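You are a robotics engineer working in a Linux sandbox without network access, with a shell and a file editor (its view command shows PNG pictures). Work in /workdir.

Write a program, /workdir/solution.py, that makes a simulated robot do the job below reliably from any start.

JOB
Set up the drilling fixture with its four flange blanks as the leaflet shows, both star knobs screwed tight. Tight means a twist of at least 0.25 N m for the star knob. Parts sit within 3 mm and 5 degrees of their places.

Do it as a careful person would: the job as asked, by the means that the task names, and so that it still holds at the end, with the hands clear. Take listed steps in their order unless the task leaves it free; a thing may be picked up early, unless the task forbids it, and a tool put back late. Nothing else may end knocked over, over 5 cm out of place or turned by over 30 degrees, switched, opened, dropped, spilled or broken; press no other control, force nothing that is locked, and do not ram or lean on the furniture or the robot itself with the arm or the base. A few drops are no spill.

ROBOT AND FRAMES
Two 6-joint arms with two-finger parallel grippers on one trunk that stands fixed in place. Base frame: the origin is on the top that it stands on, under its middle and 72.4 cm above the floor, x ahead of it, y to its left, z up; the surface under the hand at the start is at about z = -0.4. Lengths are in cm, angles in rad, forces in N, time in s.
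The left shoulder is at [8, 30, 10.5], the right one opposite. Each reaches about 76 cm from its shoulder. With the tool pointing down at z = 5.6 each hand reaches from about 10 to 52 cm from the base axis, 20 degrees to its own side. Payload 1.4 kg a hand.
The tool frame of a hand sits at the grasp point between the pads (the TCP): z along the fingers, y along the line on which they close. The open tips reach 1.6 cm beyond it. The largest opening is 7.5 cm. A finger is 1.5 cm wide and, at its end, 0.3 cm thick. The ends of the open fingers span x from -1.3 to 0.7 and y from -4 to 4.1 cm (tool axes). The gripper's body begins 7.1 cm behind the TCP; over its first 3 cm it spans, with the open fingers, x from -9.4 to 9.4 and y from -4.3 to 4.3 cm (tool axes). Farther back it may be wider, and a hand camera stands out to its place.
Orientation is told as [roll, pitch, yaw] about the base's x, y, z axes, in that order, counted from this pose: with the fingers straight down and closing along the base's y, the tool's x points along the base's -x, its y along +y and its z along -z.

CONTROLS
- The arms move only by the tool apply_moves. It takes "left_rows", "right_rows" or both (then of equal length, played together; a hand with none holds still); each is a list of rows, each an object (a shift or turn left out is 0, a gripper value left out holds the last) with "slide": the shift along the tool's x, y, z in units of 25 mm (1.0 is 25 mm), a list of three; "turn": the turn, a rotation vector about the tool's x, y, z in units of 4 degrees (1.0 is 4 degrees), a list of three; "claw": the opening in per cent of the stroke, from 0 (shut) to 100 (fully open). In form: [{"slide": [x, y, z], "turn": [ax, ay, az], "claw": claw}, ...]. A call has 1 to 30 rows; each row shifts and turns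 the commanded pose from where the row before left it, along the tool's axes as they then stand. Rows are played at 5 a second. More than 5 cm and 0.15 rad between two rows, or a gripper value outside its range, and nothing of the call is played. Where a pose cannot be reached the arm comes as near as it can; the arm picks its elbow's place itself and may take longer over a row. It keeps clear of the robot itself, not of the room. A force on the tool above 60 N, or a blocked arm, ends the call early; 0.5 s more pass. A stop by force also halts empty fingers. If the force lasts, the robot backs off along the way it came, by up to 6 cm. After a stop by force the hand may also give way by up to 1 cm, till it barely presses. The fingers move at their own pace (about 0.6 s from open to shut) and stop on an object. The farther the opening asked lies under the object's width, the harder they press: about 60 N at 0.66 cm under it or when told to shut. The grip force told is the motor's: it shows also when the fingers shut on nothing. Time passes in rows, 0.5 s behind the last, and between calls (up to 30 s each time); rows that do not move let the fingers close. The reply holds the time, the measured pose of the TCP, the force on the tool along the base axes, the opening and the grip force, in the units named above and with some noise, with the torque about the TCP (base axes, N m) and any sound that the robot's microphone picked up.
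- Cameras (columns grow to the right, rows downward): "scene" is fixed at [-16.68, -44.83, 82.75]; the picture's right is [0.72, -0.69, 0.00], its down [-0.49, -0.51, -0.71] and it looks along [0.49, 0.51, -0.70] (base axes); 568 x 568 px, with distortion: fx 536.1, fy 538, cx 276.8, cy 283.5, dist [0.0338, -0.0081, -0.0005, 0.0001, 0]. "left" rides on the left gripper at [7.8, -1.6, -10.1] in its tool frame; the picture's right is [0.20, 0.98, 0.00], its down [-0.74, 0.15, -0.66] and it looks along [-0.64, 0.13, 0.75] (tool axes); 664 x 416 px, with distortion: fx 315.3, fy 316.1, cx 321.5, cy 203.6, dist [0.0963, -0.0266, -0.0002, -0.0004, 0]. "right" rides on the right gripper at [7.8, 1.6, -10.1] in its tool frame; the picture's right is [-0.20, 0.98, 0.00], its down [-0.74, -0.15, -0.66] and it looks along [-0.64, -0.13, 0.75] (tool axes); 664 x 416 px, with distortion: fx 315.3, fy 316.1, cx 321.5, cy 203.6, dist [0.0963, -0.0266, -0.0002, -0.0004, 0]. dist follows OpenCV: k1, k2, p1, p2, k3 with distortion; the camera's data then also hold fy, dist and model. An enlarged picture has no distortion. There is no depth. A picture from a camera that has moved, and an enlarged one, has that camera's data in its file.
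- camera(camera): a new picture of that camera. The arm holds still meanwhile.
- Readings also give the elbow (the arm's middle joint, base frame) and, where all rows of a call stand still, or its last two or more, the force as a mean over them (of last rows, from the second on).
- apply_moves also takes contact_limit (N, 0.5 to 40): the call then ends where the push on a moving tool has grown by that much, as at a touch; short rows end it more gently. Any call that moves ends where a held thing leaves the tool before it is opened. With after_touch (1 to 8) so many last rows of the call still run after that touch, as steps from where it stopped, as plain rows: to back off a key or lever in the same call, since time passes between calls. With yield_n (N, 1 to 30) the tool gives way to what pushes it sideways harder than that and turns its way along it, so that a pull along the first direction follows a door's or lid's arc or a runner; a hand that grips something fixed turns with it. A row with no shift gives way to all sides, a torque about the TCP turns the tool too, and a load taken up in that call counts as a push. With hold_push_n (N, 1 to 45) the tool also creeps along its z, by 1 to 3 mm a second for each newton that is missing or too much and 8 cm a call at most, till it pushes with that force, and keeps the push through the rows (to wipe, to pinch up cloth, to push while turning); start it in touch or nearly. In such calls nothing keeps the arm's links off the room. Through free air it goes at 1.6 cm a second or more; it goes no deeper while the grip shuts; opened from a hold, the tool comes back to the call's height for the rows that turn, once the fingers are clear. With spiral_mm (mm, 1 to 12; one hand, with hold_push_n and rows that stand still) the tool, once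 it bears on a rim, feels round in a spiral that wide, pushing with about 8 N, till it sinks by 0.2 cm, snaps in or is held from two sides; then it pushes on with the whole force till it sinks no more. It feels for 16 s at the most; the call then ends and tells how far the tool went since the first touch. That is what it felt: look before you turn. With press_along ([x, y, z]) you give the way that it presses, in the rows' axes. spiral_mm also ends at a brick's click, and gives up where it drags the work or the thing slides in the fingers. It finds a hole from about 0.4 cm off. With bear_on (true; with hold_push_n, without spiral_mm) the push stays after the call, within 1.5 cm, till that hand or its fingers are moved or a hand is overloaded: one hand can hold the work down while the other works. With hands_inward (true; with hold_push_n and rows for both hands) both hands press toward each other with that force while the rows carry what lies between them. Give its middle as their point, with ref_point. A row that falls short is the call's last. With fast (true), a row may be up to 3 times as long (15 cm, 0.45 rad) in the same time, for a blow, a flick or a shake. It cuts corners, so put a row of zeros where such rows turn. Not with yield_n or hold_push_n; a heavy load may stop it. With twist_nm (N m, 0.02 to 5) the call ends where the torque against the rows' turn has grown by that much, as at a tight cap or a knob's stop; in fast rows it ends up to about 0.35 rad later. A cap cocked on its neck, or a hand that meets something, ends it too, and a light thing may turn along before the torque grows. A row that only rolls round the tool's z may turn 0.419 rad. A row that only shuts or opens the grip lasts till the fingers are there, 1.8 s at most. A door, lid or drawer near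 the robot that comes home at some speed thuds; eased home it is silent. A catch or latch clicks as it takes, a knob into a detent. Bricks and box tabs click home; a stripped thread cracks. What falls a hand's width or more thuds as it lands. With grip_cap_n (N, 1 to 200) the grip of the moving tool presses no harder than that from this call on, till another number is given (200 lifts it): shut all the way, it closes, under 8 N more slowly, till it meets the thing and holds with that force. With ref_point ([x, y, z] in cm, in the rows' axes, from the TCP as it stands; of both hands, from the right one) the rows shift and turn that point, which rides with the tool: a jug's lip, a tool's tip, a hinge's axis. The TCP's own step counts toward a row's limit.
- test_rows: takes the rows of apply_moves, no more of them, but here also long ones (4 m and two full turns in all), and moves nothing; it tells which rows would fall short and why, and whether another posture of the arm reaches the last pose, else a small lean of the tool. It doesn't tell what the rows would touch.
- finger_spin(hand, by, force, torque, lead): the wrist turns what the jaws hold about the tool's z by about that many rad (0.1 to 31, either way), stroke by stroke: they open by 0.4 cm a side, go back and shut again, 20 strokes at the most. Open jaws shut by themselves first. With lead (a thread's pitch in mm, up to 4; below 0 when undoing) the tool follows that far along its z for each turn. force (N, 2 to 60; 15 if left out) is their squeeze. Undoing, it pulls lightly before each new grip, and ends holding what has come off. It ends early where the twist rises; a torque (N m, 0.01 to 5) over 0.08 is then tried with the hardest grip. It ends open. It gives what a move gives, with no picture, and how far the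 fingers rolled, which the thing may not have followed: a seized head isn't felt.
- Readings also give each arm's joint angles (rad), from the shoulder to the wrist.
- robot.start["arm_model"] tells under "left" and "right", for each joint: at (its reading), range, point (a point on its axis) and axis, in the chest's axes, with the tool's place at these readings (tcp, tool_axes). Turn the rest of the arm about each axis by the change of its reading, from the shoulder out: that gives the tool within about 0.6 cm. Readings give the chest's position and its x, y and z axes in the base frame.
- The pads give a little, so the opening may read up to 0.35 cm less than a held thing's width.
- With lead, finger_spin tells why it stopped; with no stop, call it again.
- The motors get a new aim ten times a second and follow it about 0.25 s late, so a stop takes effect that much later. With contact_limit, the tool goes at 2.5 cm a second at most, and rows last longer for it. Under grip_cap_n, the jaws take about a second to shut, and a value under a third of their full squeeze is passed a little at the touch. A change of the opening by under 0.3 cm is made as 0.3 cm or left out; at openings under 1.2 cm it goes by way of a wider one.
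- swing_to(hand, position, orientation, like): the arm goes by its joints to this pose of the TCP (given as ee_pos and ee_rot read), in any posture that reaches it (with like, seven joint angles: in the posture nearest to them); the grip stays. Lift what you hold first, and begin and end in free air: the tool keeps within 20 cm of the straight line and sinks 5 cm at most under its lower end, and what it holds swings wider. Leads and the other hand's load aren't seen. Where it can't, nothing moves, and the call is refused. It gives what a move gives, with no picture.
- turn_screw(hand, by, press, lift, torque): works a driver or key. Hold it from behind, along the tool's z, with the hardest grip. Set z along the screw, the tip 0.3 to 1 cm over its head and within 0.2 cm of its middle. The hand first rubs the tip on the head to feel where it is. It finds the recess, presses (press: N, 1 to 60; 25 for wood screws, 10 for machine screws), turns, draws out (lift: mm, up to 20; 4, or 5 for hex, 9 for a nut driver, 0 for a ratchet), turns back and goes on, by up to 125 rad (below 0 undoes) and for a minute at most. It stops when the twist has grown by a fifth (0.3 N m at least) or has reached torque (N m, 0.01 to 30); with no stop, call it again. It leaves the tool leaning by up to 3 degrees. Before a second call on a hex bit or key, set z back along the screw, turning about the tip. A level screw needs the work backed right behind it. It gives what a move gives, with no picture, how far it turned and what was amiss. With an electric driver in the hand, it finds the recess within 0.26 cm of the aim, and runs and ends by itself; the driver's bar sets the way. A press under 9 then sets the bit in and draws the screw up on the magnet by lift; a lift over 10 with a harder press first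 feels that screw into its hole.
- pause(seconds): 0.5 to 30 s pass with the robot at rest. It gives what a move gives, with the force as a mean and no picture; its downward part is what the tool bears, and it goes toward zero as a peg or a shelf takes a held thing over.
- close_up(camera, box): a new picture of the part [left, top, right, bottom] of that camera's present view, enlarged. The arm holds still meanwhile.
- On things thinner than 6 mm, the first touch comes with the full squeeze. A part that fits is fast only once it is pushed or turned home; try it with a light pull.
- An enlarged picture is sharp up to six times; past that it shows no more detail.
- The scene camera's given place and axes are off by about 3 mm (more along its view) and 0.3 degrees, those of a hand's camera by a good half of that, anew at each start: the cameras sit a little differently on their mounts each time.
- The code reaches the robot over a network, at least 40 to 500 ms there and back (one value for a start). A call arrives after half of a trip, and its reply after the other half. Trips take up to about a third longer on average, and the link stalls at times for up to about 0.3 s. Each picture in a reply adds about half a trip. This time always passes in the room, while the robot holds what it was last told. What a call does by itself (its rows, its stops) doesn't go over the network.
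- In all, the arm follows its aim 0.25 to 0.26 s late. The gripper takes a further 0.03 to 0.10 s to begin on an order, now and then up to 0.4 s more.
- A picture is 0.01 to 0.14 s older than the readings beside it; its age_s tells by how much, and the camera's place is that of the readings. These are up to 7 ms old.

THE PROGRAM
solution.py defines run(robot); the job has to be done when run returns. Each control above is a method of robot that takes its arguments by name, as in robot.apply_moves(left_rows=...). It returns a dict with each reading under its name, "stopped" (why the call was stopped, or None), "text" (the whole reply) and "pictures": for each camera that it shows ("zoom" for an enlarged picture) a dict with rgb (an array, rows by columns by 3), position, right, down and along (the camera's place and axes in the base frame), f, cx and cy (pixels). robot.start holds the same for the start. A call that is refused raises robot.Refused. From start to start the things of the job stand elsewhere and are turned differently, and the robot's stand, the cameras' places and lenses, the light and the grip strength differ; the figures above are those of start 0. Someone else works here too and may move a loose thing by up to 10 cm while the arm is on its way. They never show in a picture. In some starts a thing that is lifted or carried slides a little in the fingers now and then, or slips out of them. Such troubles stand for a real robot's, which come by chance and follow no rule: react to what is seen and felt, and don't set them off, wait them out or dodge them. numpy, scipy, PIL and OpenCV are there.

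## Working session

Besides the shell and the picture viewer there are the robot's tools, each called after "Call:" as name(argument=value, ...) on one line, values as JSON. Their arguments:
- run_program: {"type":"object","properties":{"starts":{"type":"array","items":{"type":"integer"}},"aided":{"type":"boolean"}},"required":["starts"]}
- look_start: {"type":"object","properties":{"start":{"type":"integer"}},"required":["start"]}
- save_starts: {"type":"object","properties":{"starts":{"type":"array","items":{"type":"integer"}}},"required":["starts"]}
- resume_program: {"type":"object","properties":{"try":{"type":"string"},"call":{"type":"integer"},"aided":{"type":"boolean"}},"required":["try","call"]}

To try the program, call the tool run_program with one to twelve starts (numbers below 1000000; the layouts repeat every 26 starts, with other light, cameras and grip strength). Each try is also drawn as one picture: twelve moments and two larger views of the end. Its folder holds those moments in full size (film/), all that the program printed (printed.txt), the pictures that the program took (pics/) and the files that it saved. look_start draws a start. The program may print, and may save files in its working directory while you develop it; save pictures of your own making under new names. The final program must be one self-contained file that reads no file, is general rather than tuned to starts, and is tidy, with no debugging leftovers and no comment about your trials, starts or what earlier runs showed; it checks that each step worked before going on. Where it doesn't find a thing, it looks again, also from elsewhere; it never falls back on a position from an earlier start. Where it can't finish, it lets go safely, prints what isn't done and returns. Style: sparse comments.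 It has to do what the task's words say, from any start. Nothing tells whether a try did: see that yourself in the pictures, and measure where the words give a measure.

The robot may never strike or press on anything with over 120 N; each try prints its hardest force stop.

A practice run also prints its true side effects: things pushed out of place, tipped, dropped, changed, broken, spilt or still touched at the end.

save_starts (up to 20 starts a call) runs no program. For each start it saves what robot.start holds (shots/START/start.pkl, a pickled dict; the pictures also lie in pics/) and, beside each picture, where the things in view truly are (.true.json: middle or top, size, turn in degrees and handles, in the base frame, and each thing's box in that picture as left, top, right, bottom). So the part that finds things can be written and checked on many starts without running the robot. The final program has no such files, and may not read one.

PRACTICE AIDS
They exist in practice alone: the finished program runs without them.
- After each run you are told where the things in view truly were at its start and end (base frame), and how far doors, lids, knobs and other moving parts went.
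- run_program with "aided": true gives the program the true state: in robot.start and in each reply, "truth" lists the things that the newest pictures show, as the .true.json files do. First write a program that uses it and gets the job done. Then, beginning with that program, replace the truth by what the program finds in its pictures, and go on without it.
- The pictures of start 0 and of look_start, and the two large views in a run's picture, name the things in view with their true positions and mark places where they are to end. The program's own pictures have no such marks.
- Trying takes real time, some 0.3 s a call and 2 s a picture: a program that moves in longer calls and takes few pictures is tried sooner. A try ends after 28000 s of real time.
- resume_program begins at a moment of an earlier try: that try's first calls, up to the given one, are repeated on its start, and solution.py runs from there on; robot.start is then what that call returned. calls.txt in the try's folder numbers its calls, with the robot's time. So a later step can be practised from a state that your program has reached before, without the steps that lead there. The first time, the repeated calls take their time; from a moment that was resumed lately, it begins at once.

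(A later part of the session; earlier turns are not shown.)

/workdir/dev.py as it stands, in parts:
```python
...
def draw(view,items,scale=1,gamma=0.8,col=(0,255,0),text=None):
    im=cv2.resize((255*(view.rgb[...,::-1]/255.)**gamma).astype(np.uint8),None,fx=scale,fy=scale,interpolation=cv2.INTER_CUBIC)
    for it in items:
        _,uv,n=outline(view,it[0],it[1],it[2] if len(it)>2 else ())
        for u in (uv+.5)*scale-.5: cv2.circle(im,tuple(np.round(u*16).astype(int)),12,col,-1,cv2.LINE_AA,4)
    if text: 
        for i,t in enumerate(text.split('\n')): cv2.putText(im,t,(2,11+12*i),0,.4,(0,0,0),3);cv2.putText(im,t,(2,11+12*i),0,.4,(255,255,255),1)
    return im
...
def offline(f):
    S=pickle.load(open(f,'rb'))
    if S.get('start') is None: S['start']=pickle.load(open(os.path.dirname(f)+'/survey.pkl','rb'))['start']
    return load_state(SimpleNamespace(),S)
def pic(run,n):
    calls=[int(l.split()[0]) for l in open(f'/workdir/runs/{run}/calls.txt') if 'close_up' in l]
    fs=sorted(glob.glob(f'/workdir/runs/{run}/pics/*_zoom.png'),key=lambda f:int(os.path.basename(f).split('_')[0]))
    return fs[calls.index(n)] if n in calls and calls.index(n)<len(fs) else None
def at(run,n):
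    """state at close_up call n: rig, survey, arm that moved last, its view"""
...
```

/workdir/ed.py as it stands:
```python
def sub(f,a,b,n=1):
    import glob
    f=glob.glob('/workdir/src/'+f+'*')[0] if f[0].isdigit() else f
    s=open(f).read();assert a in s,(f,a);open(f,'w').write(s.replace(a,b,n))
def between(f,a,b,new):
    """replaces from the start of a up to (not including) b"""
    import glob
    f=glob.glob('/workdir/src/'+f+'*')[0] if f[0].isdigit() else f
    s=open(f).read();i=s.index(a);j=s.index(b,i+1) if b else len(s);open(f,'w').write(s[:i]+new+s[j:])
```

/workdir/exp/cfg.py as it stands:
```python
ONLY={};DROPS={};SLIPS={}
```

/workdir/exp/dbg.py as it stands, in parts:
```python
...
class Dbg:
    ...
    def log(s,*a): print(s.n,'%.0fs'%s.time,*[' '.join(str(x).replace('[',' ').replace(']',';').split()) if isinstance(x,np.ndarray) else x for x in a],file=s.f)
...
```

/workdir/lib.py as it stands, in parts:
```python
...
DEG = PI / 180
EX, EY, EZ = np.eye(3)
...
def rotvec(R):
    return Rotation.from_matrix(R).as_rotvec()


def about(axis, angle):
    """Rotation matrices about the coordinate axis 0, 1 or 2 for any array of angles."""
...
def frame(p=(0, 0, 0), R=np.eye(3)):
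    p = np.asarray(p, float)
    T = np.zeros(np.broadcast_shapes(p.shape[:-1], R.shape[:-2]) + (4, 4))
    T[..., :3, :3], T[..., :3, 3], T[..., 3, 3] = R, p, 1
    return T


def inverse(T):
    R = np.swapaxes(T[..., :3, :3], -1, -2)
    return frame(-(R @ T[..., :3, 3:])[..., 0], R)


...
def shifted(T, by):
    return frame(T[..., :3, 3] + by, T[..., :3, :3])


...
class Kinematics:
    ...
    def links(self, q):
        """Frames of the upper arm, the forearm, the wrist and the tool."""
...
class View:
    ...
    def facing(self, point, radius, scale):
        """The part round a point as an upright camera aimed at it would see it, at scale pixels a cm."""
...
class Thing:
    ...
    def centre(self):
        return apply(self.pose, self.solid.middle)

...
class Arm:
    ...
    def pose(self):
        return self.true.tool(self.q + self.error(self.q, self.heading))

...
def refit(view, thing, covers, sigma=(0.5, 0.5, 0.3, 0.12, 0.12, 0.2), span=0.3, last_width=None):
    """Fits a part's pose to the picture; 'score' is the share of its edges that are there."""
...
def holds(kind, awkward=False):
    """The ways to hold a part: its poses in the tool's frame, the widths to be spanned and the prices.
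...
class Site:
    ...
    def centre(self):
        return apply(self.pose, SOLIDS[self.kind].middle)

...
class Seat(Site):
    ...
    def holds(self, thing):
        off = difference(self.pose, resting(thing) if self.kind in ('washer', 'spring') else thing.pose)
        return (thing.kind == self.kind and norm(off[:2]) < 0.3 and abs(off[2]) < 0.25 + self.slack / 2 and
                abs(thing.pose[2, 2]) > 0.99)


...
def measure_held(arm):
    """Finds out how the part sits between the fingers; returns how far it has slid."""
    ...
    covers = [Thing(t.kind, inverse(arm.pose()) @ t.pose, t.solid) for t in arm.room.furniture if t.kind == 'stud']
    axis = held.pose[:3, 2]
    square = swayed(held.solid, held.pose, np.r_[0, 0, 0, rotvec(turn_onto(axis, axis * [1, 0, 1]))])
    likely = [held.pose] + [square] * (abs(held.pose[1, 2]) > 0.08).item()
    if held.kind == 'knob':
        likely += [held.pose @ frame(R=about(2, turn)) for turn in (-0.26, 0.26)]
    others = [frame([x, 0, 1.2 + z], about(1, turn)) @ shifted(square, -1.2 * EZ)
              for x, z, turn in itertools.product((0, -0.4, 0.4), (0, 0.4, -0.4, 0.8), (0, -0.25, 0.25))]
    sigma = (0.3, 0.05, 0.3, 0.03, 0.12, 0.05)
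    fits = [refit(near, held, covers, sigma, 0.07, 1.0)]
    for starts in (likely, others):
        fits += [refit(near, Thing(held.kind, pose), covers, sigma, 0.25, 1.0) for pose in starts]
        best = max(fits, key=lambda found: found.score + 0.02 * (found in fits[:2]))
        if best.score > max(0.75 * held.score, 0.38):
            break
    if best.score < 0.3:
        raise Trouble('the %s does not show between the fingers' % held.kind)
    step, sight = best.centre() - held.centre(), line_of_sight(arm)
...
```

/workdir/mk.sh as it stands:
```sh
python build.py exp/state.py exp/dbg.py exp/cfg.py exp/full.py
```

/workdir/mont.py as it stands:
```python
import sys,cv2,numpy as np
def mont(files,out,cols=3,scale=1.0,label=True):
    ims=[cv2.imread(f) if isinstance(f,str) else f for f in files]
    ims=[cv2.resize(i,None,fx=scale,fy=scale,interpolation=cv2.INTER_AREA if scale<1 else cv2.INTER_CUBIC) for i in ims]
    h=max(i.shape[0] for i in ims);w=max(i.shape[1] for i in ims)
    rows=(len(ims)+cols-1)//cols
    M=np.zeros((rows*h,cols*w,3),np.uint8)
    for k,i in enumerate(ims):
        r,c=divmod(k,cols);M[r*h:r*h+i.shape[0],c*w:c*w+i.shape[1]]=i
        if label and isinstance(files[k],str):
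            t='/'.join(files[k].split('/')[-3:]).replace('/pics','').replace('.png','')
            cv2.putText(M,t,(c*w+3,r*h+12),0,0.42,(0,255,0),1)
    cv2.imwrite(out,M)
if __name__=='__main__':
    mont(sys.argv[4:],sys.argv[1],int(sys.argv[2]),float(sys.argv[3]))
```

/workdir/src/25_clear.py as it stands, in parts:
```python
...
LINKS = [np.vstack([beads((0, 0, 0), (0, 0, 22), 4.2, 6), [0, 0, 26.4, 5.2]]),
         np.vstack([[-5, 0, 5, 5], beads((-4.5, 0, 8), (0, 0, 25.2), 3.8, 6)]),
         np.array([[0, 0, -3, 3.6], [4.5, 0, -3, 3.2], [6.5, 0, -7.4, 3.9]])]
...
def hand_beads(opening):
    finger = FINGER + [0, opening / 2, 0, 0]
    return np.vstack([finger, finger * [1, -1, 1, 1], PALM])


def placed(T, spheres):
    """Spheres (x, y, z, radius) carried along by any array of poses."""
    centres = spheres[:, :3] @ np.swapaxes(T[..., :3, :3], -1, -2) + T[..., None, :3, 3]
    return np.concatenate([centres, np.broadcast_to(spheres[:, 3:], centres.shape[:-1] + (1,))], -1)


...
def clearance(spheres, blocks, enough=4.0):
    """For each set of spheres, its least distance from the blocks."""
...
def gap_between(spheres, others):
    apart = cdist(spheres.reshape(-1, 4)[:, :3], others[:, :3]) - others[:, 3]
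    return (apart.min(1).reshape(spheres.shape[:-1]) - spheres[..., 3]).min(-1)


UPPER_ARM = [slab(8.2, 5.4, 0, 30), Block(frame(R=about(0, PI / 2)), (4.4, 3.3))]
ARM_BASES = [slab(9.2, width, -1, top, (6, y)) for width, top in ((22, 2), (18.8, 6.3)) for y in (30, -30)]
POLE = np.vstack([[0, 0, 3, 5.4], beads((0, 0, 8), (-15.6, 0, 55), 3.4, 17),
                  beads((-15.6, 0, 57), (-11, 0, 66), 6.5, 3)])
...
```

View /tmp/a.png

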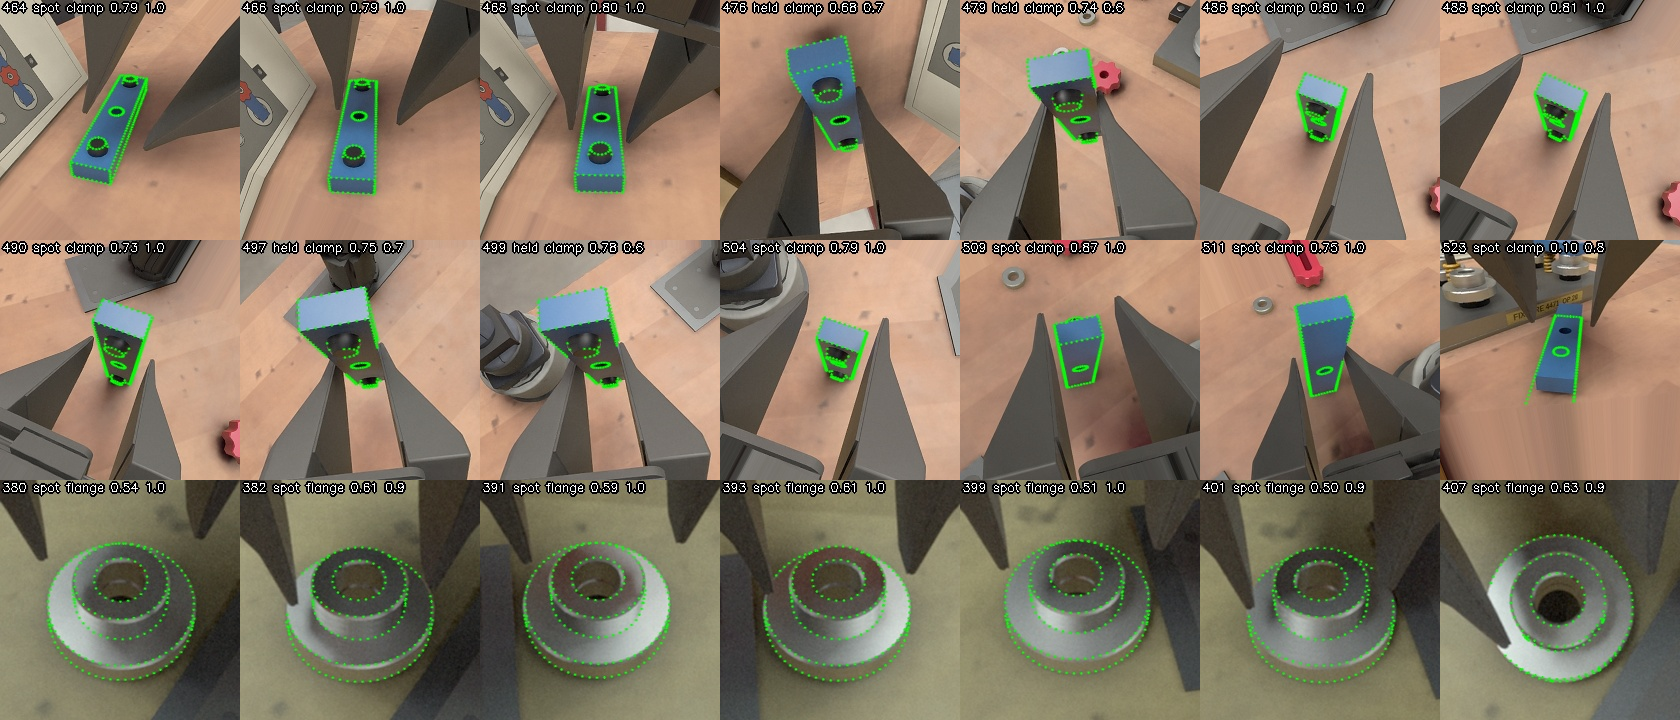

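```bash
cd /workdir && grep -h 'would meet' runs/03[1-4]_*/log.txt | sed 's/.*would meet//' | cut -c1-80 | sort | uniq -c | sort -rn | head -5; cat > t_a.py <<'E'
from dev import *
for d in sorted(glob.glob('runs/03[1-4]_*')):
    L=[int(l.split()[0]) for l in open(d+'/log.txt') if 'would meet' in l]
    if not L: continue
    M=pickle.load(open(d+'/moves.pkl','rb'));rig,s=offline(d+'/state.pkl')
    for n in [n for n in L if not {n-1,n-2,n-3}&set(L)]:
        m=[m for m in M if m['n']<n][-1];a=rig.arms[m['arm']=='right'];o=[]
        path=np.vstack([np.linspace(x,y,8) for x,y in zip([m['c0'],*m['cmd']],m['cmd'])])
        up,fo,wr,T=a.nominal.links(path);sh=hand_beads(m['open']);P=placed(T,sh)
        g=[clearance(placed(inverse(up)@T,sh),UPPER_ARM),clearance(P,ARM_BASES),gap_between(P,POLE),clearance(np.concatenate([placed(fo,LINKS[1]),placed(wr,LINKS[2])],-2),ARM_BASES)]
        print(d[5:],n,m['arm'][0],'held' if m['held'] else '    ',T[-1,:3,3].round(1),'upper,base,pole,links',np.min(g,1).round(1),'end',np.array(g)[:3,-1].round(1),m['cmd'][-1].round(1))
ims=[cv2.resize(cv2.imread(pic(r,n)),(400,400)) for r,n in (('034_start119',515),('032_start35',242))]
cv2.imwrite('/tmp/a.png',np.hstack(ims))
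E
python t_a.py; sed -n 40,88p src/25_clear.py
```

```text
      3  the robot's body; short by 0.4 cm and 0.017 rad)
      2  the robot's body; short by 2.1 cm and 0.035 rad)
      2  the robot's body; short by 1.9 cm and 0.035 rad)
      2  the robot's body; short by 0.4 cm and 0.0 rad)
      1  the robot's body; short by 2.9 cm and 0.035 rad)
031_start26 470 l      [  8.7 -10.1   1.2] upper,base,pole,links [ 4.  -0.3  1.5  4. ] end [ 4.  -0.3  1.6] [-1.5  0.8  1.2  1.2  0.   0.3]
031_start29 82 r      [ 4.9 14.5  2.4] upper,base,pole,links [4.  1.  3.2 4. ] end [4.  1.  3.3] [1.6 0.8 1.2 1.1 0.  0.2]
034_start112 383 r      [  4.4 -15.3   2.4] upper,base,pole,links [2.  1.4 5.8 4. ] end [2.  1.4 5.8] [ 1.6 -0.4  2.6  0.9 -0.1 -0.8]
034_start112 392 r      [  4.5 -15.4   3.4] upper,base,pole,links [3.4 1.2 7.1 4. ] end [3.5 1.2 7.1] [ 1.8 -0.5  2.5  1.   0.1  1.3]
034_start112 402 r      [  4.7 -15.4   2.4] upper,base,pole,links [3.4 1.  6.9 4. ] end [3.4 1.  6.9] [ 1.5 -0.5  2.6  1.  -0.1 -1.5]
034_start120 459 l      [15.6 22.2  4.9] upper,base,pole,links [1.5 2.2 5.9 4. ] end [ 1.5  2.2 13.3] [-0.5 -0.6  2.5  1.2  0.2  1.4]
034_start126 516 r      [ 16.  -29.3   3.3] upper,base,pole,links [ 0.6  2.3 18.8  4. ] end [ 0.6  2.3 23.7] [-0.4 -0.3  2.5  1.1  0.1 -0.7]
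034_start126 523 r      [ 15.9 -29.    3.7] upper,base,pole,links [ 0.4  2.1 17.8  4. ] end [ 0.4  2.1 17.8] [ 0.7 -0.3  2.5  1.1 -0.2  0.6]
034_start127 64 r      [ 6.6 13.9  1.1] upper,base,pole,links [4.  0.5 5.6 4. ] end [4.  0.5 5.6] [1.6 0.6 1.4 0.9 0.1 0.5]
    finger = FINGER + [0, opening / 2, 0, 0]
    return np.vstack([finger, finger * [1, -1, 1, 1], PALM])


def placed(T, spheres):
    """Spheres (x, y, z, radius) carried along by any array of poses."""
    centres = spheres[:, :3] @ np.swapaxes(T[..., :3, :3], -1, -2) + T[..., None, :3, 3]
    return np.concatenate([centres, np.broadcast_to(spheres[:, 3:], centres.shape[:-1] + (1,))], -1)


class Block:
    """A box with three half sides, or a cylinder with a radius and a half height."""

    def __init__(self, pose, half):
        self.pose, self.half, self.reach = pose, np.array(half, float), norm(half)

    def moved(self, T):
        return Block(T @ self.pose, self.half)

    def distance(self, points):
        p = (points - self.pose[:3, 3]) @ self.pose[:3, :3]
        if len(self.half) == 2:
            p = np.stack([np.hypot(p[..., 0], p[..., 1]), p[..., 2]], -1)
        beyond = abs(p) - self.half
        return norm(np.maximum(beyond, 0), axis=-1) + np.minimum(beyond.max(-1), 0)


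def column(radius, low, high, at=(0, 0)):
    return Block(frame([*at, (low + high) / 2]), (radius, (high - low) / 2))


def slab(length, width, low, high, at=(0, 0)):
    return Block(frame([*at, (low + high) / 2]), (length / 2, width / 2, (high - low) / 2))


def clearance(spheres, blocks, enough=4.0):
    """For each set of spheres, its least distance from the blocks."""
    flat = spheres.reshape(-1, 4)
    gaps = np.full(len(flat), enough)
    for block in blocks:
        offset = flat[:, :3] - block.pose[:3, 3]
        near = np.einsum('ij,ij->i', offset, offset) < (block.reach + enough + flat[:, 3]) ** 2
        gaps[near] = np.minimum(gaps[near], block.distance(flat[near, :3]) - flat[near, 3])
    return gaps.reshape(spheres.shape[:-1]).min(-1)


def gap_between(spheres, others):
    apart = cdist(spheres.reshape(-1, 4)[:, :3], others[:, :3]) - others[:, 3]
    return (apart.min(1).reshape(spheres.shape[:-1]) - spheres[..., 3]).min(-1)
```

View /tmp/a.png

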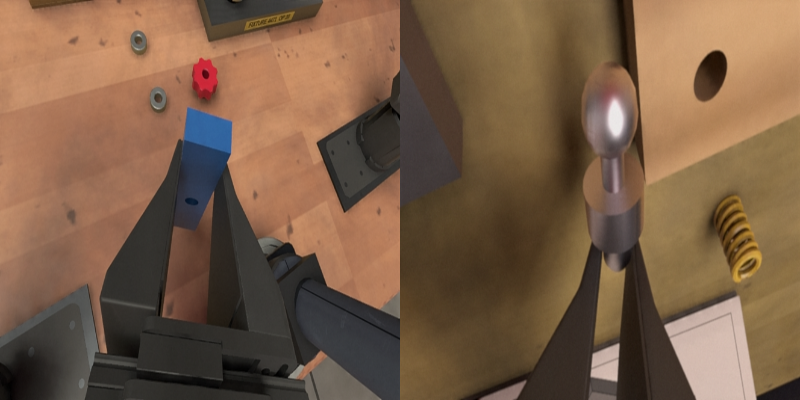

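```bash
cd /workdir && cat > t_a.py <<'E'
from dev import *
rig,s,a,v=at('034_start119',515)
P,W,C=holds('clamp');lean=np.arctan2(-P[:,0,2],-P[:,2,2])/DEG;h=P[np.flatnonzero(abs(lean-30)<1)[0]]
v.pose=a.calibration.mount;t=Thing('clamp',h);near=v.facing(t.centre(),t.solid.reach+1.3,40)
for turn in (0,-.06,.06,-.12,.12,-.25,.25):
  o=[]
  for x,z in ((0,0),(.4,0),(-.4,0),(0,.4),(0,-.4)):
    f=refit(near,Thing('clamp',frame([x,0,1.2+z],about(1,turn))@shifted(h,-1.2*EZ)),[],(0.3, 0.05, 0.3, 0.03, 0.12, 0.05),.25,1.);o.append(f)
  f=max(o,key=lambda f:f.score);print(turn,np.round([f.score for f in o],2),(f.centre()-t.centre()).round(2),rotvec(f.pose[:3,:3]@h[:3,:3].T).round(2))
cv2.imwrite('/tmp/a.png',draw(near,[(t.solid,h)]))
E
python t_a.py
```

```text
0 [0.14 0.15 0.17 0.12 0.1 ] [-0.69 -0.09  0.  ] [-0.01 -0.1   0.06]
-0.06 [0.15 0.15 0.15 0.14 0.18] [-0.2  -0.1  -0.31] [-0.01 -0.12  0.08]
0.06 [0.13 0.18 0.12 0.19 0.14] [ 0.14  0.12 -0.03] [-0.01  0.07 -0.04]
-0.12 [0.19 0.18 0.18 0.17 0.2 ] [ 0.14 -0.09 -0.43] [-0.01 -0.15  0.08]
0.12 [0.15 0.19 0.18 0.14 0.23] [ 0.09  0.07 -0.51] [-0.02  0.13 -0.01]
-0.25 [0.19 0.14 0.18 0.18 0.21] [ 0.14 -0.06 -0.27] [ 0.01 -0.17  0.07]
0.25 [0.19 0.18 0.21 0.23 0.22] [-0.13  0.08 -0.2 ] [-0.02  0.12 -0.01]
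```

View /tmp/a.png

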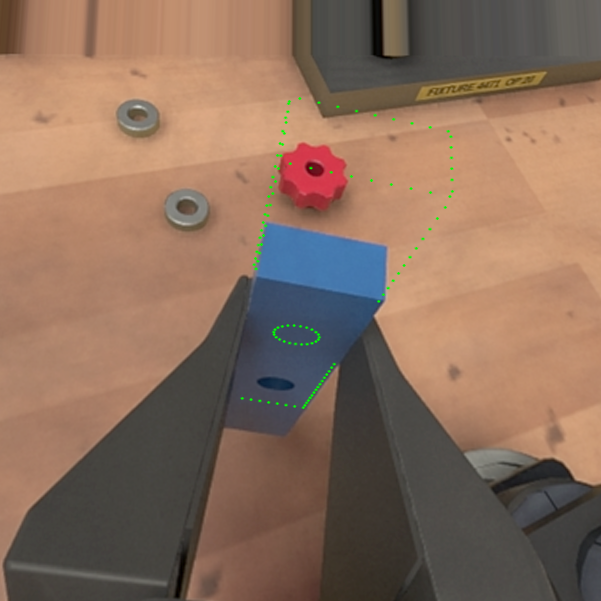

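```bash
cd /workdir && python - <<'E'
from ed import *
sub('85',"""    sigma = (0.3, 0.05, 0.3, 0.03, 0.12, 0.05)
""","""    along = (EX if held.kind == 'clamp' else EZ) * held.solid.reach
    others += [square @ frame(share * along) for share in np.linspace(-0.65, 0.65, 14)]
    sigma = (0.3, 0.05, 0.3, 0.03, 0.12, 0.05)
""")
E
echo "ONLY={};DROPS={}
SLIPS={n:['pin','pin','ball','puck','spring','flange','flange','clamp','clamp','washer','knob'] for n in range(130,156)}" > exp/cfg.py; ./mk.sh
cat > t_a.py <<'E'
from dev import *
for r,n,kind,ln in (('034_start119',515,'clamp',30),('032_start35',242,'ball',-75)):
    rig,s,a,v=at(r,n)
    P,W,C=holds(kind);lean=np.arctan2(-P[:,0,2],-P[:,2,2])/DEG
    for k in np.flatnonzero(abs(lean-ln)<1)[:3]:
        a.held=Thing(kind,P[k]);a.held.width=a.opening;a.held.score=.6;a.look=lambda *x:v
        try: print(kind,k,measure_held(a),a.held.score)
        except Trouble as e: print(e)
E
python t_a.py
```

```text
clamp 10 3.31701195011724 0.8252694730302315
clamp 21 3.444301917302033 0.815982427083339
the clamp does not show between the fingers
the ball does not show between the fingers
the ball does not show between the fingers
the ball does not show between the fingers
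```

Call:
run_program(starts=[130,132,133,134,135,141,144,150])

```text
start 130: the program ran to its end; ended at 1506 s after 880 calls; force stops 0; side effects: none; picture: runs/035_start130/film.png
truly, at the start (base frame, cm): locating pin middle [50.4, 10.5, 1.4], turned 160.0 degrees; flange blank middle [11.5, -0.6, 0.7], turned 161.0 degrees; locating pin middle [30.3, 31.0, 1.4], turned -128.0 degrees; flange blank middle [28.1, -28.5, 0.7], turned 54.0 degrees; locating pin middle [36.5, 26.2, 1.4], turned -31.0 degrees; flange blank middle [14.0, 18.2, 0.7], turned 75.0 degrees; locating pin middle [14.1, 35.1, 1.4], turned 143.0 degrees; flange blank middle [25.5, -12.8, 0.7], turned -48.0 degrees; tooling ball middle [44.4, 55.7, 2.2], turned 151.0 degrees; brass setting puck middle [46.8, -4.1, 1.5], turned -139.0 degrees; lift spring middle [43.8, 25.1, 1.1], turned -43.0 degrees; bridge clamp middle [45.1, -29.0, 0.5], turned 86.0 degrees; thick washer middle [57.3, 35.8, 0.0], turned -159.0 degrees; lift spring middle [27.1, 38.0, 1.1], turned 179.0 degrees; bridge clamp middle [7.8, -10.9, 0.5], turned 112.0 degrees; thick washer middle [19.0, 24.2, 0.0], turned 125.0 degrees
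truly, at the end (base frame, cm): locating pin middle [40.5, 16.2, 2.2], turned -142.0 degrees; flange blank middle [28.7, 4.4, 3.9], turned -175.0 degrees; flange blank middle [37.6, 2.5, 3.9], turned 83.0 degrees; locating pin middle [31.7, 18.2, 2.2], turned 14.0 degrees; flange blank middle [31.7, 18.2, 3.9], turned 60.0 degrees; flange blank middle [40.5, 16.2, 3.9], turned 91.0 degrees; tooling ball middle [30.2, 11.3, 3.0], turned -89.0 degrees; brass setting puck middle [39.0, 9.4, 2.3], turned 30.0 degrees; lift spring middle [33.1, 3.5, 3.3], turned -85.0 degrees; bridge clamp middle [33.1, 3.5, 5.3], turned -12.0 degrees; thick washer middle [33.1, 3.5, 6.7], turned 175.0 degrees; lift spring middle [36.2, 17.2, 3.3], turned 179.0 degrees; bridge clamp middle [36.1, 17.3, 5.3], turned 168.0 degrees; thick washer middle [36.2, 17.2, 6.7], turned -169.0 degrees; star knob middle [36.2, 17.2, 9.2], turned 2.0 degrees; star knob middle [33.1, 3.5, 9.2], turned 33.0 degrees
A star knob is tight at 0.00 N m.
A star knob is tight at 0.00 N m.
real 1987 calls 880 troubles 13 leant 0 blocked 0

start 132: the program ran to its end; ended at 1736 s after 979 calls; force stops 0; side effects: none; picture: runs/035_start132/film.png
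truly, at the start (base frame, cm): locating pin middle [41.7, 50.3, 1.7], turned 62.0 degrees; flange blank middle [15.0, -12.1, 0.9], turned 110.0 degrees; locating pin middle [24.4, 5.9, 1.7], turned -72.0 degrees; flange blank middle [33.4, -11.1, 0.9], turned -116.0 degrees; locating pin middle [36.2, 39.1, 1.7], turned -125.0 degrees; flange blank middle [15.3, 3.1, 0.9], turned 132.0 degrees; locating pin middle [40.9, 27.2, 1.7], turned 12.0 degrees; flange blank middle [19.4, -23.0, 0.9], turned -161.0 degrees; tooling ball middle [53.2, 20.1, 2.4], turned 165.0 degrees; lift spring middle [61.8, 24.9, 1.4], turned -42.0 degrees; bridge clamp middle [28.6, -37.2, 0.8], turned 143.0 degrees; thick washer middle [26.5, 20.1, 0.2], turned -35.0 degrees; lift spring middle [30.7, 43.7, 1.4], turned -48.0 degrees; bridge clamp middle [50.0, -5.8, 0.8], turned 88.0 degrees; thick washer middle [36.6, 52.1, 0.2], turned 79.0 degrees; star knob middle [27.8, 35.8, 1.0], turned -36.0 degrees
truly, at the end (base frame, cm): locating pin middle [35.7, 15.4, 2.5], turned -76.0 degrees; flange blank middle [41.4, -0.3, 4.1], turned 68.0 degrees; locating pin middle [41.4, -0.3, 2.5], turned -104.0 degrees; flange blank middle [44.5, 13.4, 4.1], turned -41.0 degrees; locating pin middle [44.5, 13.4, 2.5], turned -124.0 degrees; flange blank middle [35.7, 15.3, 4.1], turned 131.0 degrees; locating pin middle [32.6, 1.7, 2.5], turned -129.0 degrees; flange blank middle [32.6, 1.7, 4.1], turned -140.0 degrees; tooling ball middle [34.2, 8.6, 3.2], turned 16.0 degrees; brass setting puck middle [43.0, 6.5, 2.6], turned 70.0 degrees; lift spring middle [37.1, 0.7, 3.6], turned -98.0 degrees; bridge clamp middle [37.1, 0.8, 5.6], turned -13.0 degrees; thick washer middle [37.1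, 0.6, 6.9], turned -18.0 degrees; lift spring middle [40.2, 14.3, 3.6], turned 8.0 degrees; bridge clamp middle [40.2, 14.3, 5.6], turned -13.0 degrees; thick washer middle [40.1, 14.3, 6.9], turned 77.0 degrees
A star knob is tight at 0.00 N m.
A star knob is tight at 0.00 N m.
real 2484 calls 979 troubles 13 leant 0 blocked 0

start 133: the program ran to its end; ended at 1519 s after 860 calls; force stops 0; side effects: none; picture: runs/035_start133/film.png
truly, at the start (base frame, cm): locating pin middle [5.4, 13.5, 1.5], turned -35.0 degrees; flange blank middle [26.9, -47.3, 0.8], turned -8.0 degrees; flange blank middle [42.4, -55.3, 0.8], turned 156.0 degrees; locating pin middle [28.2, 8.4, 1.5], turned -77.0 degrees; flange blank middle [38.9, -44.6, 0.8], turned 6.0 degrees; locating pin middle [48.8, 30.5, 1.3], turned -176.0 degrees; flange blank middle [14.3, -24.1, 0.8], turned 118.0 degrees; tooling ball middle [40.0, 3.8, 2.3], turned -37.0 degrees; brass setting puck middle [23.6, -23.6, 1.0], turned -83.0 degrees; lift spring middle [27.1, 13.8, 1.3], turned 151.0 degrees; bridge clamp middle [55.9, -42.8, 1.2], turned 33.0 degrees; thick washer middle [35.2, 3.5, 0.1], turned 171.0 degrees; lift spring middle [16.9, -11.5, 1.3], turned 51.0 degrees; bridge clamp middle [49.4, -21.6, 0.6], turned 86.0 degrees; thick washer middle [25.0, 24.8, 0.1], turned 127.0 degrees; star knob middle [48.5, 19.3, 0.9], turned -38.0 degrees
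truly, at the end (base frame, cm): locating pin middle [29.4, -7.9, 2.3], turned -117.0 degrees; flange blank middle [38.3, -6.7, 4.0], turned -26.0 degrees; locating pin middle [31.4, -21.9, 2.3], turned 15.0 degrees; flange blank middle [40.3, -20.5, 4.0], turned -131.0 degrees; locating pin middle [40.3, -20.5, 2.3], turned -154.0 degrees; flange blank middle [31.4, -21.9, 4.0], turned 48.0 degrees; locating pin middle [38.3, -6.7, 2.3], turned 41.0 degrees; flange blank middle [29.5, -7.9, 4.0], turned -79.0 degrees; tooling ball middle [30.4, -14.9, 3.1], turned -127.0 degrees; lift spring middle [33.8, -7.3, 3.5], turned 139.0 degrees; bridge clamp middle [33.9, -7.2, 5.4], turned 8.0 degrees; thick washer middle [35.9, -21.2, 6.8], turned -154.0 degrees; lift spring middle [35.9, -21.2, 3.5], turned -124.0 degrees; bridge clamp middle [35.9, -21.1, 5.4], turned 8.0 degrees; thick washer middle [33.9, -7.4, 6.8], turned -174.0 degrees; star knob middle [33.8, -7.3, 9.3], turned 76.0 degrees
A star knob is tight at 0.00 N m.
A star knob is tight at 0.00 N m.
real 2145 calls 860 troubles 14 leant 0 blocked 0

start 134: the program ran to its end; ended at 1910 s after 1020 calls; force stops 0; side effects: none; picture: runs/035_start134/film.png
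truly, at the start (base frame, cm): locating pin middle [50.6, 14.0, 1.2], turned 129.0 degrees; flange blank middle [49.6, -6.8, 0.5], turned 123.0 degrees; locating pin middle [29.5, 37.3, 1.2], turned -109.0 degrees; flange blank middle [23.6, -14.8, 0.5], turned 9.0 degrees; locating pin middle [24.9, 31.6, 1.2], turned 179.0 degrees; flange blank middle [17.1, -6.2, 0.5], turned -23.0 degrees; locating pin middle [18.4, 14.5, 1.2], turned -178.0 degrees; flange blank middle [32.2, -26.2, 0.5], turned -135.0 degrees; tooling ball middle [51.2, 23.9, 2.0], turned -177.0 degrees; brass setting puck middle [30.1, 22.8, 1.3], turned -96.0 degrees; lift spring middle [20.8, 43.3, 0.9], turned 134.0 degrees; bridge clamp middle [8.9, -2.9, 0.3], turned 77.0 degrees; thick washer middle [36.9, 48.7, -0.2], turned 163.0 degrees; lift spring middle [47.3, 5.5, 0.9], turned 33.0 degrees; bridge clamp middle [54.8, -20.9, 0.3], turned -24.0 degrees; thick washer middle [51.5, 28.7, -0.2], turned -79.0 degrees
truly, at the end (base frame, cm): 
A star knob is tight at 0.00 N m.
A star knob is tight at 0.00 N m.
real 2536 calls 1020 troubles 14 leant 0 blocked 0

start 135: the program ran to its end; ended at 1810 s after 940 calls; force stops 0; side effects: none; picture: runs/035_start135/film.png
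truly, at the start (base frame, cm): locating pin middle [53.9, 19.9, 1.4], turned 11.0 degrees; flange blank middle [4.0, -49.9, 0.7], turned 62.0 degrees; locating pin middle [38.3, 2.5, 1.2], turned -130.0 degrees; flange blank middle [16.4, -46.1, 0.7], turned -159.0 degrees; locating pin middle [48.0, -9.4, 1.4], turned -172.0 degrees; flange blank middle [23.0, -37.2, 0.7], turned -101.0 degrees; locating pin middle [27.8, 12.1, 1.1], turned 141.0 degrees; flange blank middle [46.9, -23.1, 0.7], turned 94.0 degrees; tooling ball middle [43.9, -1.5, 2.2], turned -162.0 degrees; brass setting puck middle [39.6, -27.6, 1.5], turned -83.0 degrees; lift spring middle [58.6, 5.6, 1.1], turned 117.0 degrees; bridge clamp middle [42.2, -55.0, 0.5], turned -154.0 degrees; thick washer middle [50.8, 1.5, 0.0], turned 127.0 degrees; lift spring middle [27.3, 7.2, 1.1], turned 7.0 degrees; bridge clamp middle [26.3, -58.8, 0.5], turned 21.0 degrees; thick washer middle [20.1, -0.9, 0.0], turned 29.0 degrees
truly, at the end (base frame, cm): flange blank middle [25.5, -21.2, 3.9], turned 153.0 degrees; flange blank middle [34.4, -22.1, 3.9], turned -114.0 degrees; flange blank middle [35.9, -8.2, 3.9], turned 28.0 degrees; flange blank middle [26.9, -7.3, 3.9], turned 33.0 degrees; tooling ball middle [26.3, -14.2, 3.0], turned -122.0 degrees; brass setting puck middle [35.2, -15.1, 2.3], turned -151.0 degrees; lift spring middle [30.0, -21.6, 3.3], turned 27.0 degrees; bridge clamp middle [30.0, -21.6, 5.3], turned -6.0 degrees; thick washer middle [31.4, -7.6, 6.7], turned 68.0 degrees; lift spring middle [31.4, -7.7, 3.3], turned -108.0 degrees; bridge clamp middle [31.4, -7.7, 5.3], turned 174.0 degrees; thick washer middle [30.0, -21.6, 6.7], turned 15.0 degrees; star knob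 middle [30.0, -21.6, 9.1], turned 151.0 degrees; star knob middle [31.4, -7.7, 9.1], turned -47.0 degrees
A star knob is tight at 0.00 N m.
A star knob is tight at 0.00 N m.
real 2457 calls 940 troubles 17 leant 0 blocked 0

start 141: the program ran to its end; ended at 1724 s after 875 calls; force stops 0; side effects: none; picture: runs/035_start141/film.png
truly, at the start (base frame, cm): locating pin middle [21.6, 19.3, 1.3], turned -110.0 degrees; flange blank middle [24.7, -43.0, 0.5], turned 173.0 degrees; locating pin middle [48.3, -31.3, 1.3], turned -71.0 degrees; flange blank middle [32.1, -44.3, 0.5], turned -92.0 degrees; locating pin middle [49.4, 3.0, 1.3], turned -78.0 degrees; locating pin middle [23.2, -5.8, 1.3], turned 9.0 degrees; flange blank middle [18.7, -57.3, 0.5], turned -150.0 degrees; tooling ball middle [45.2, -24.5, 2.0], turned 41.0 degrees; brass setting puck middle [17.1, 12.5, 1.4], turned -54.0 degrees; lift spring middle [46.4, -18.1, 1.0], turned 35.0 degrees; bridge clamp middle [11.7, -51.0, 0.4], turned 87.0 degrees; thick washer middle [28.3, 4.8, -0.2], turned -92.0 degrees; lift spring middle [10.0, -16.3, 1.0], turned -50.0 degrees; bridge clamp middle [59.3, -55.8, 0.4], turned -113.0 degrees; thick washer middle [22.7, -35.8, -0.2], turned -134.0 degrees; star knob middle [13.4, 3.6, 0.6], turned 15.0 degrees
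truly, at the end (base frame, cm): flange blank middle [37.4, -31.5, 3.7], turned 113.0 degrees; flange blank middle [37.4, -17.5, 3.7], turned -32.0 degrees; locating pin middle [28.5, -17.4, 2.1], turned -94.0 degrees; flange blank middle [28.5, -17.4, 3.7], turned 31.0 degrees; flange blank middle [28.4, -31.4, 3.7], turned -92.0 degrees; tooling ball middle [28.4, -24.4, 2.8], turned 112.0 degrees; brass setting puck middle [37.4, -24.5, 2.2], turned -55.0 degrees; bridge clamp middle [33.0, -31.4, 5.2], turned 180.0 degrees; thick washer middle [32.9, -31.5, 6.5], turned -95.0 degrees; bridge clamp middle [33.0, -17.4, 5.2], turned 180.0 degrees; thick washer middle [33.0, -17.5, 6.5], turned 134.0 degrees; star knob middle [32.9, -31.4, 9.0], turned 169.0 degrees; star knob middle [33.0, -17.4, 9.0], turned 47.0 degrees
A star knob is tight at 0.00 N m.
A star knob is tight at 0.00 N m.
real 2290 calls 875 troubles 14 leant 0 blocked 0

start 144: the program ran to its end; ended at 1417 s after 861 calls; force stops 0; side effects: none; picture: runs/035_start144/film.png
truly, at the start (base frame, cm): locating pin middle [11.7, 6.3, 1.4], turned 66.0 degrees; flange blank middle [4.8, -51.2, 0.6], turned -133.0 degrees; locating pin middle [21.9, 9.1, 1.4], turned -80.0 degrees; locating pin middle [18.3, -15.0, 1.4], turned 89.0 degrees; flange blank middle [20.5, -53.8, 0.6], turned -169.0 degrees; locating pin middle [42.6, -30.1, 1.4], turned -82.0 degrees; flange blank middle [15.4, -65.5, 0.6], turned -56.0 degrees; tooling ball middle [47.6, 17.2, 2.1], turned 10.0 degrees; brass setting puck middle [23.1, 1.2, 1.5], turned 24.0 degrees; lift spring middle [16.5, -24.4, 1.1], turned 27.0 degrees; bridge clamp middle [43.8, -51.6, 0.5], turned 77.0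 degrees; thick washer middle [43.0, -14.6, -0.1], turned -88.0 degrees; bridge clamp middle [56.9, -58.2, 0.5], turned -173.0 degrees; thick washer middle [5.8, 14.6, -0.1], turned -22.0 degrees; star knob middle [10.7, -11.3, 0.7], turned 85.0 degrees; star knob middle [20.5, -6.8, 0.7], turned 57.0 degrees
truly, at the end (base frame, cm): locating pin middle [33.0, -36.6, 2.2], turned -37.0 degrees; flange blank middle [33.0, -36.6, 3.8], turned -12.0 degrees; locating pin middle [24.0, -35.8, 2.2], turned 98.0 degrees; flange blank middle [25.2, -21.9, 3.8], turned 166.0 degrees; locating pin middle [25.2, -21.9, 2.2], turned 61.0 degrees; flange blank middle [23.9, -35.8, 3.8], turned -111.0 degrees; locating pin middle [34.2, -22.7, 2.2], turned -53.0 degrees; flange blank middle [34.2, -22.6, 3.8], turned 5.0 degrees; tooling ball middle [24.6, -28.9, 2.9], turned -23.0 degrees; brass setting puck middle [33.6, -29.6, 2.3], turned 119.0 degrees; lift spring middle [28.5, -36.3, 3.3], turned -175.0 degrees; bridge clamp middle [29.8, -22.2, 5.3], turned 175.0 degrees; thick washer middle [28.5, -36.2, 6.6], turned 169.0 degrees; lift spring middle [29.7, -22.3, 3.3], turned -113.0 degrees; bridge clamp middle [28.5, -36.3, 5.3], turned 175.0 degrees; thick washer middle [29.7, -22.2, 6.6], turned -24.0 degrees
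A star knob is tight at 0.00 N m.
A star knob is tight at 0.00 N m.
real 2064 calls 861 troubles 11 leant 0 blocked 0

start 150: the program ran to its end; ended at 1421 s after 862 calls; force stops 0; side effects: none; picture: runs/035_start150/film.png
truly, at the start (base frame, cm): locating pin middle [39.3, 26.7, 1.7], turned -135.0 degrees; flange blank middle [51.9, -34.6, 1.0], turned 180.0 degrees; locating pin middle [61.2, 18.8, 1.7], turned 150.0 degrees; flange blank middle [24.2, -56.9, 1.0], turned 106.0 degrees; locating pin middle [27.6, 9.2, 1.7], turned -133.0 degrees; flange blank middle [28.6, -39.3, 1.0], turned 113.0 degrees; locating pin middle [10.1, 9.7, 1.7], turned -154.0 degrees; flange blank middle [53.0, -60.5, 1.0], turned -2.0 degrees; tooling ball middle [52.2, 7.3, 0.9], turned -84.0 degrees; brass setting puck middle [33.7, 25.9, 1.8], turned 158.0 degrees; lift spring middle [47.0, -20.3, 1.4], turned 3.0 degrees; bridge clamp middle [13.5, -48.7, 0.8], turned -64.0 degrees; thick washer middle [5.9, -11.2, 0.3], turned -70.0 degrees; bridge clamp middle [34.8, -51.0, 0.8], turned -85.0 degrees; thick washer middle [52.9, 14.1, 0.3], turned -104.0 degrees; star knob middle [14.2, -14.2, 1.1], turned 88.0 degrees
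truly, at the end (base frame, cm): locating pin middle [32.7, -13.9, 2.5], turned -118.0 degrees; flange blank middle [41.7, -13.4, 4.2], turned -79.0 degrees; flange blank middle [42.4, -27.4, 4.2], turned 93.0 degrees; flange blank middle [33.4, -27.9, 4.2], turned 142.0 degrees; flange blank middle [32.7, -13.9, 4.2], turned 62.0 degrees; tooling ball middle [33.0, -20.8, 3.3], turned -144.0 degrees; brass setting puck middle [42.1, -20.4, 2.6], turned -125.0 degrees; lift spring middle [37.9, -27.6, 3.6], turned -108.0 degrees; bridge clamp middle [37.9, -27.7, 5.6], turned 3.0 degrees; thick washer middle [37.9, -27.7, 7.0], turned -73.0 degrees; lift spring middle [37.2, -13.6, 3.6], turned -149.0 degrees; bridge clamp middle [37.3, -13.6, 5.6], turned 3.0 degrees; thick washer middle [37.3, -13.7, 7.0], turned -123.0 degrees; star knob middle [37.2, -13.6, 9.4], turned 92.0 degrees; star knob middle [37.9, -27.6, 9.4], turned -177.0 degrees
A star knob is tight at 0.00 N m.
A star knob is tight at 0.00 N m.
real 1965 calls 862 troubles 17 leant 0 blocked 2
```

```bash
cd /workdir && grep Trying runs/035_*/log.txt | grep -v TEST | head -40; ls runs/035_start134 | head -30; grep -n "blocked" runs/035_start150/log.txt | head
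```

```text
runs/035_start130/log.txt:537 966s PRINT Trying again: the flange is not where it was
runs/035_start130/log.txt:826 1406s PRINT Trying again: the knob is not where it was
runs/035_start132/log.txt:287 553s PRINT Trying again: the left hand does not get there
runs/035_start132/log.txt:888 1531s PRINT Trying again: the knob is not where it was
runs/035_start133/log.txt:118 318s PRINT Trying again: the right hand was held up (stopped in row 7 (right hand): the held thing left the tool; the commanded pose is now the measured one)
runs/035_start133/log.txt:322 679s PRINT Trying again: the left hand was held up (stopped in row 6 (left hand): the held thing left the tool; the commanded pose is now the measured one)
runs/035_start133/log.txt:713 1308s PRINT Trying again: no washer can be taken to its place
runs/035_start134/log.txt:147 321s PRINT Trying again: the pin does not go home
runs/035_start134/log.txt:698 1331s PRINT Trying again: the clamp does not show between the fingers
runs/035_start134/log.txt:893 1679s PRINT Trying again: the knob does not go home
runs/035_start135/log.txt:147 363s PRINT Trying again: the left hand was held up (stopped in row 6 (left hand): the held thing left the tool; the commanded pose is now the measured one)
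runs/035_start135/log.txt:218 526s PRINT Trying again: the pin is not where it was
runs/035_start135/log.txt:432 931s PRINT Trying again: the puck does not show between the fingers
runs/035_start135/log.txt:490 1035s PRINT Trying again: the spring is not where it was
runs/035_start135/log.txt:500 1057s PRINT Trying again: the spring cannot be set down as it is held
runs/035_start135/log.txt:840 1653s PRINT Trying again: the washer is not where it was
runs/035_start141/log.txt:326 661s PRINT Trying again: the spring cannot be set down as it is held
runs/035_start141/log.txt:388 793s PRINT Trying again: the spring has moved
runs/035_start141/log.txt:395 818s PRINT Trying again: the spring has moved
runs/035_start150/log.txt:384 695s PRINT Trying again: the spring does not show between the fingers
runs/035_start150/log.txt:385 698s PRINT Trying again: the right arm fell short (stopped in row 5 (right hand): the arm was blocked (hand on something outside); the commanded pose is now the measured one)
runs/035_start150/log.txt:420 746s PRINT Trying again: the spring is not where it was
runs/035_start150/log.txt:812 1323s PRINT Trying again: the right hand does not get there
runs/035_start150/log.txt:819 1338s PRINT Trying again: the right hand does not get there
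runs/035_start150/log.txt:830 1368s PRINT Trying again: the left hand does not get there
calls.txt
end.jpg
film
film.png
fits.pkl
leaf.jpg
log.txt
moves.pkl
ov
pics
printed.txt
s109.pkl
s153.pkl
s178.pkl
s205.pkl
s237.pkl
s253.pkl
s280.pkl
s296.pkl
s311.pkl
s336.pkl
s364.pkl
s366.pkl
s368.pkl
s392.pkl
s410.pkl
s445.pkl
s473.pkl
s489.pkl
s515.pkl
249:385 698s STOP stopped in row 5 (right hand): the arm was blocked (hand on something outside); the commanded pose is now the measured one
250:385 698s PRINT Trying again: the right arm fell short (stopped in row 5 (right hand): the arm was blocked (hand on something outside); the commanded pose is now the measured one)
574:862 1421s PRINT real 1965 calls 862 troubles 17 leant 0 blocked 2
```

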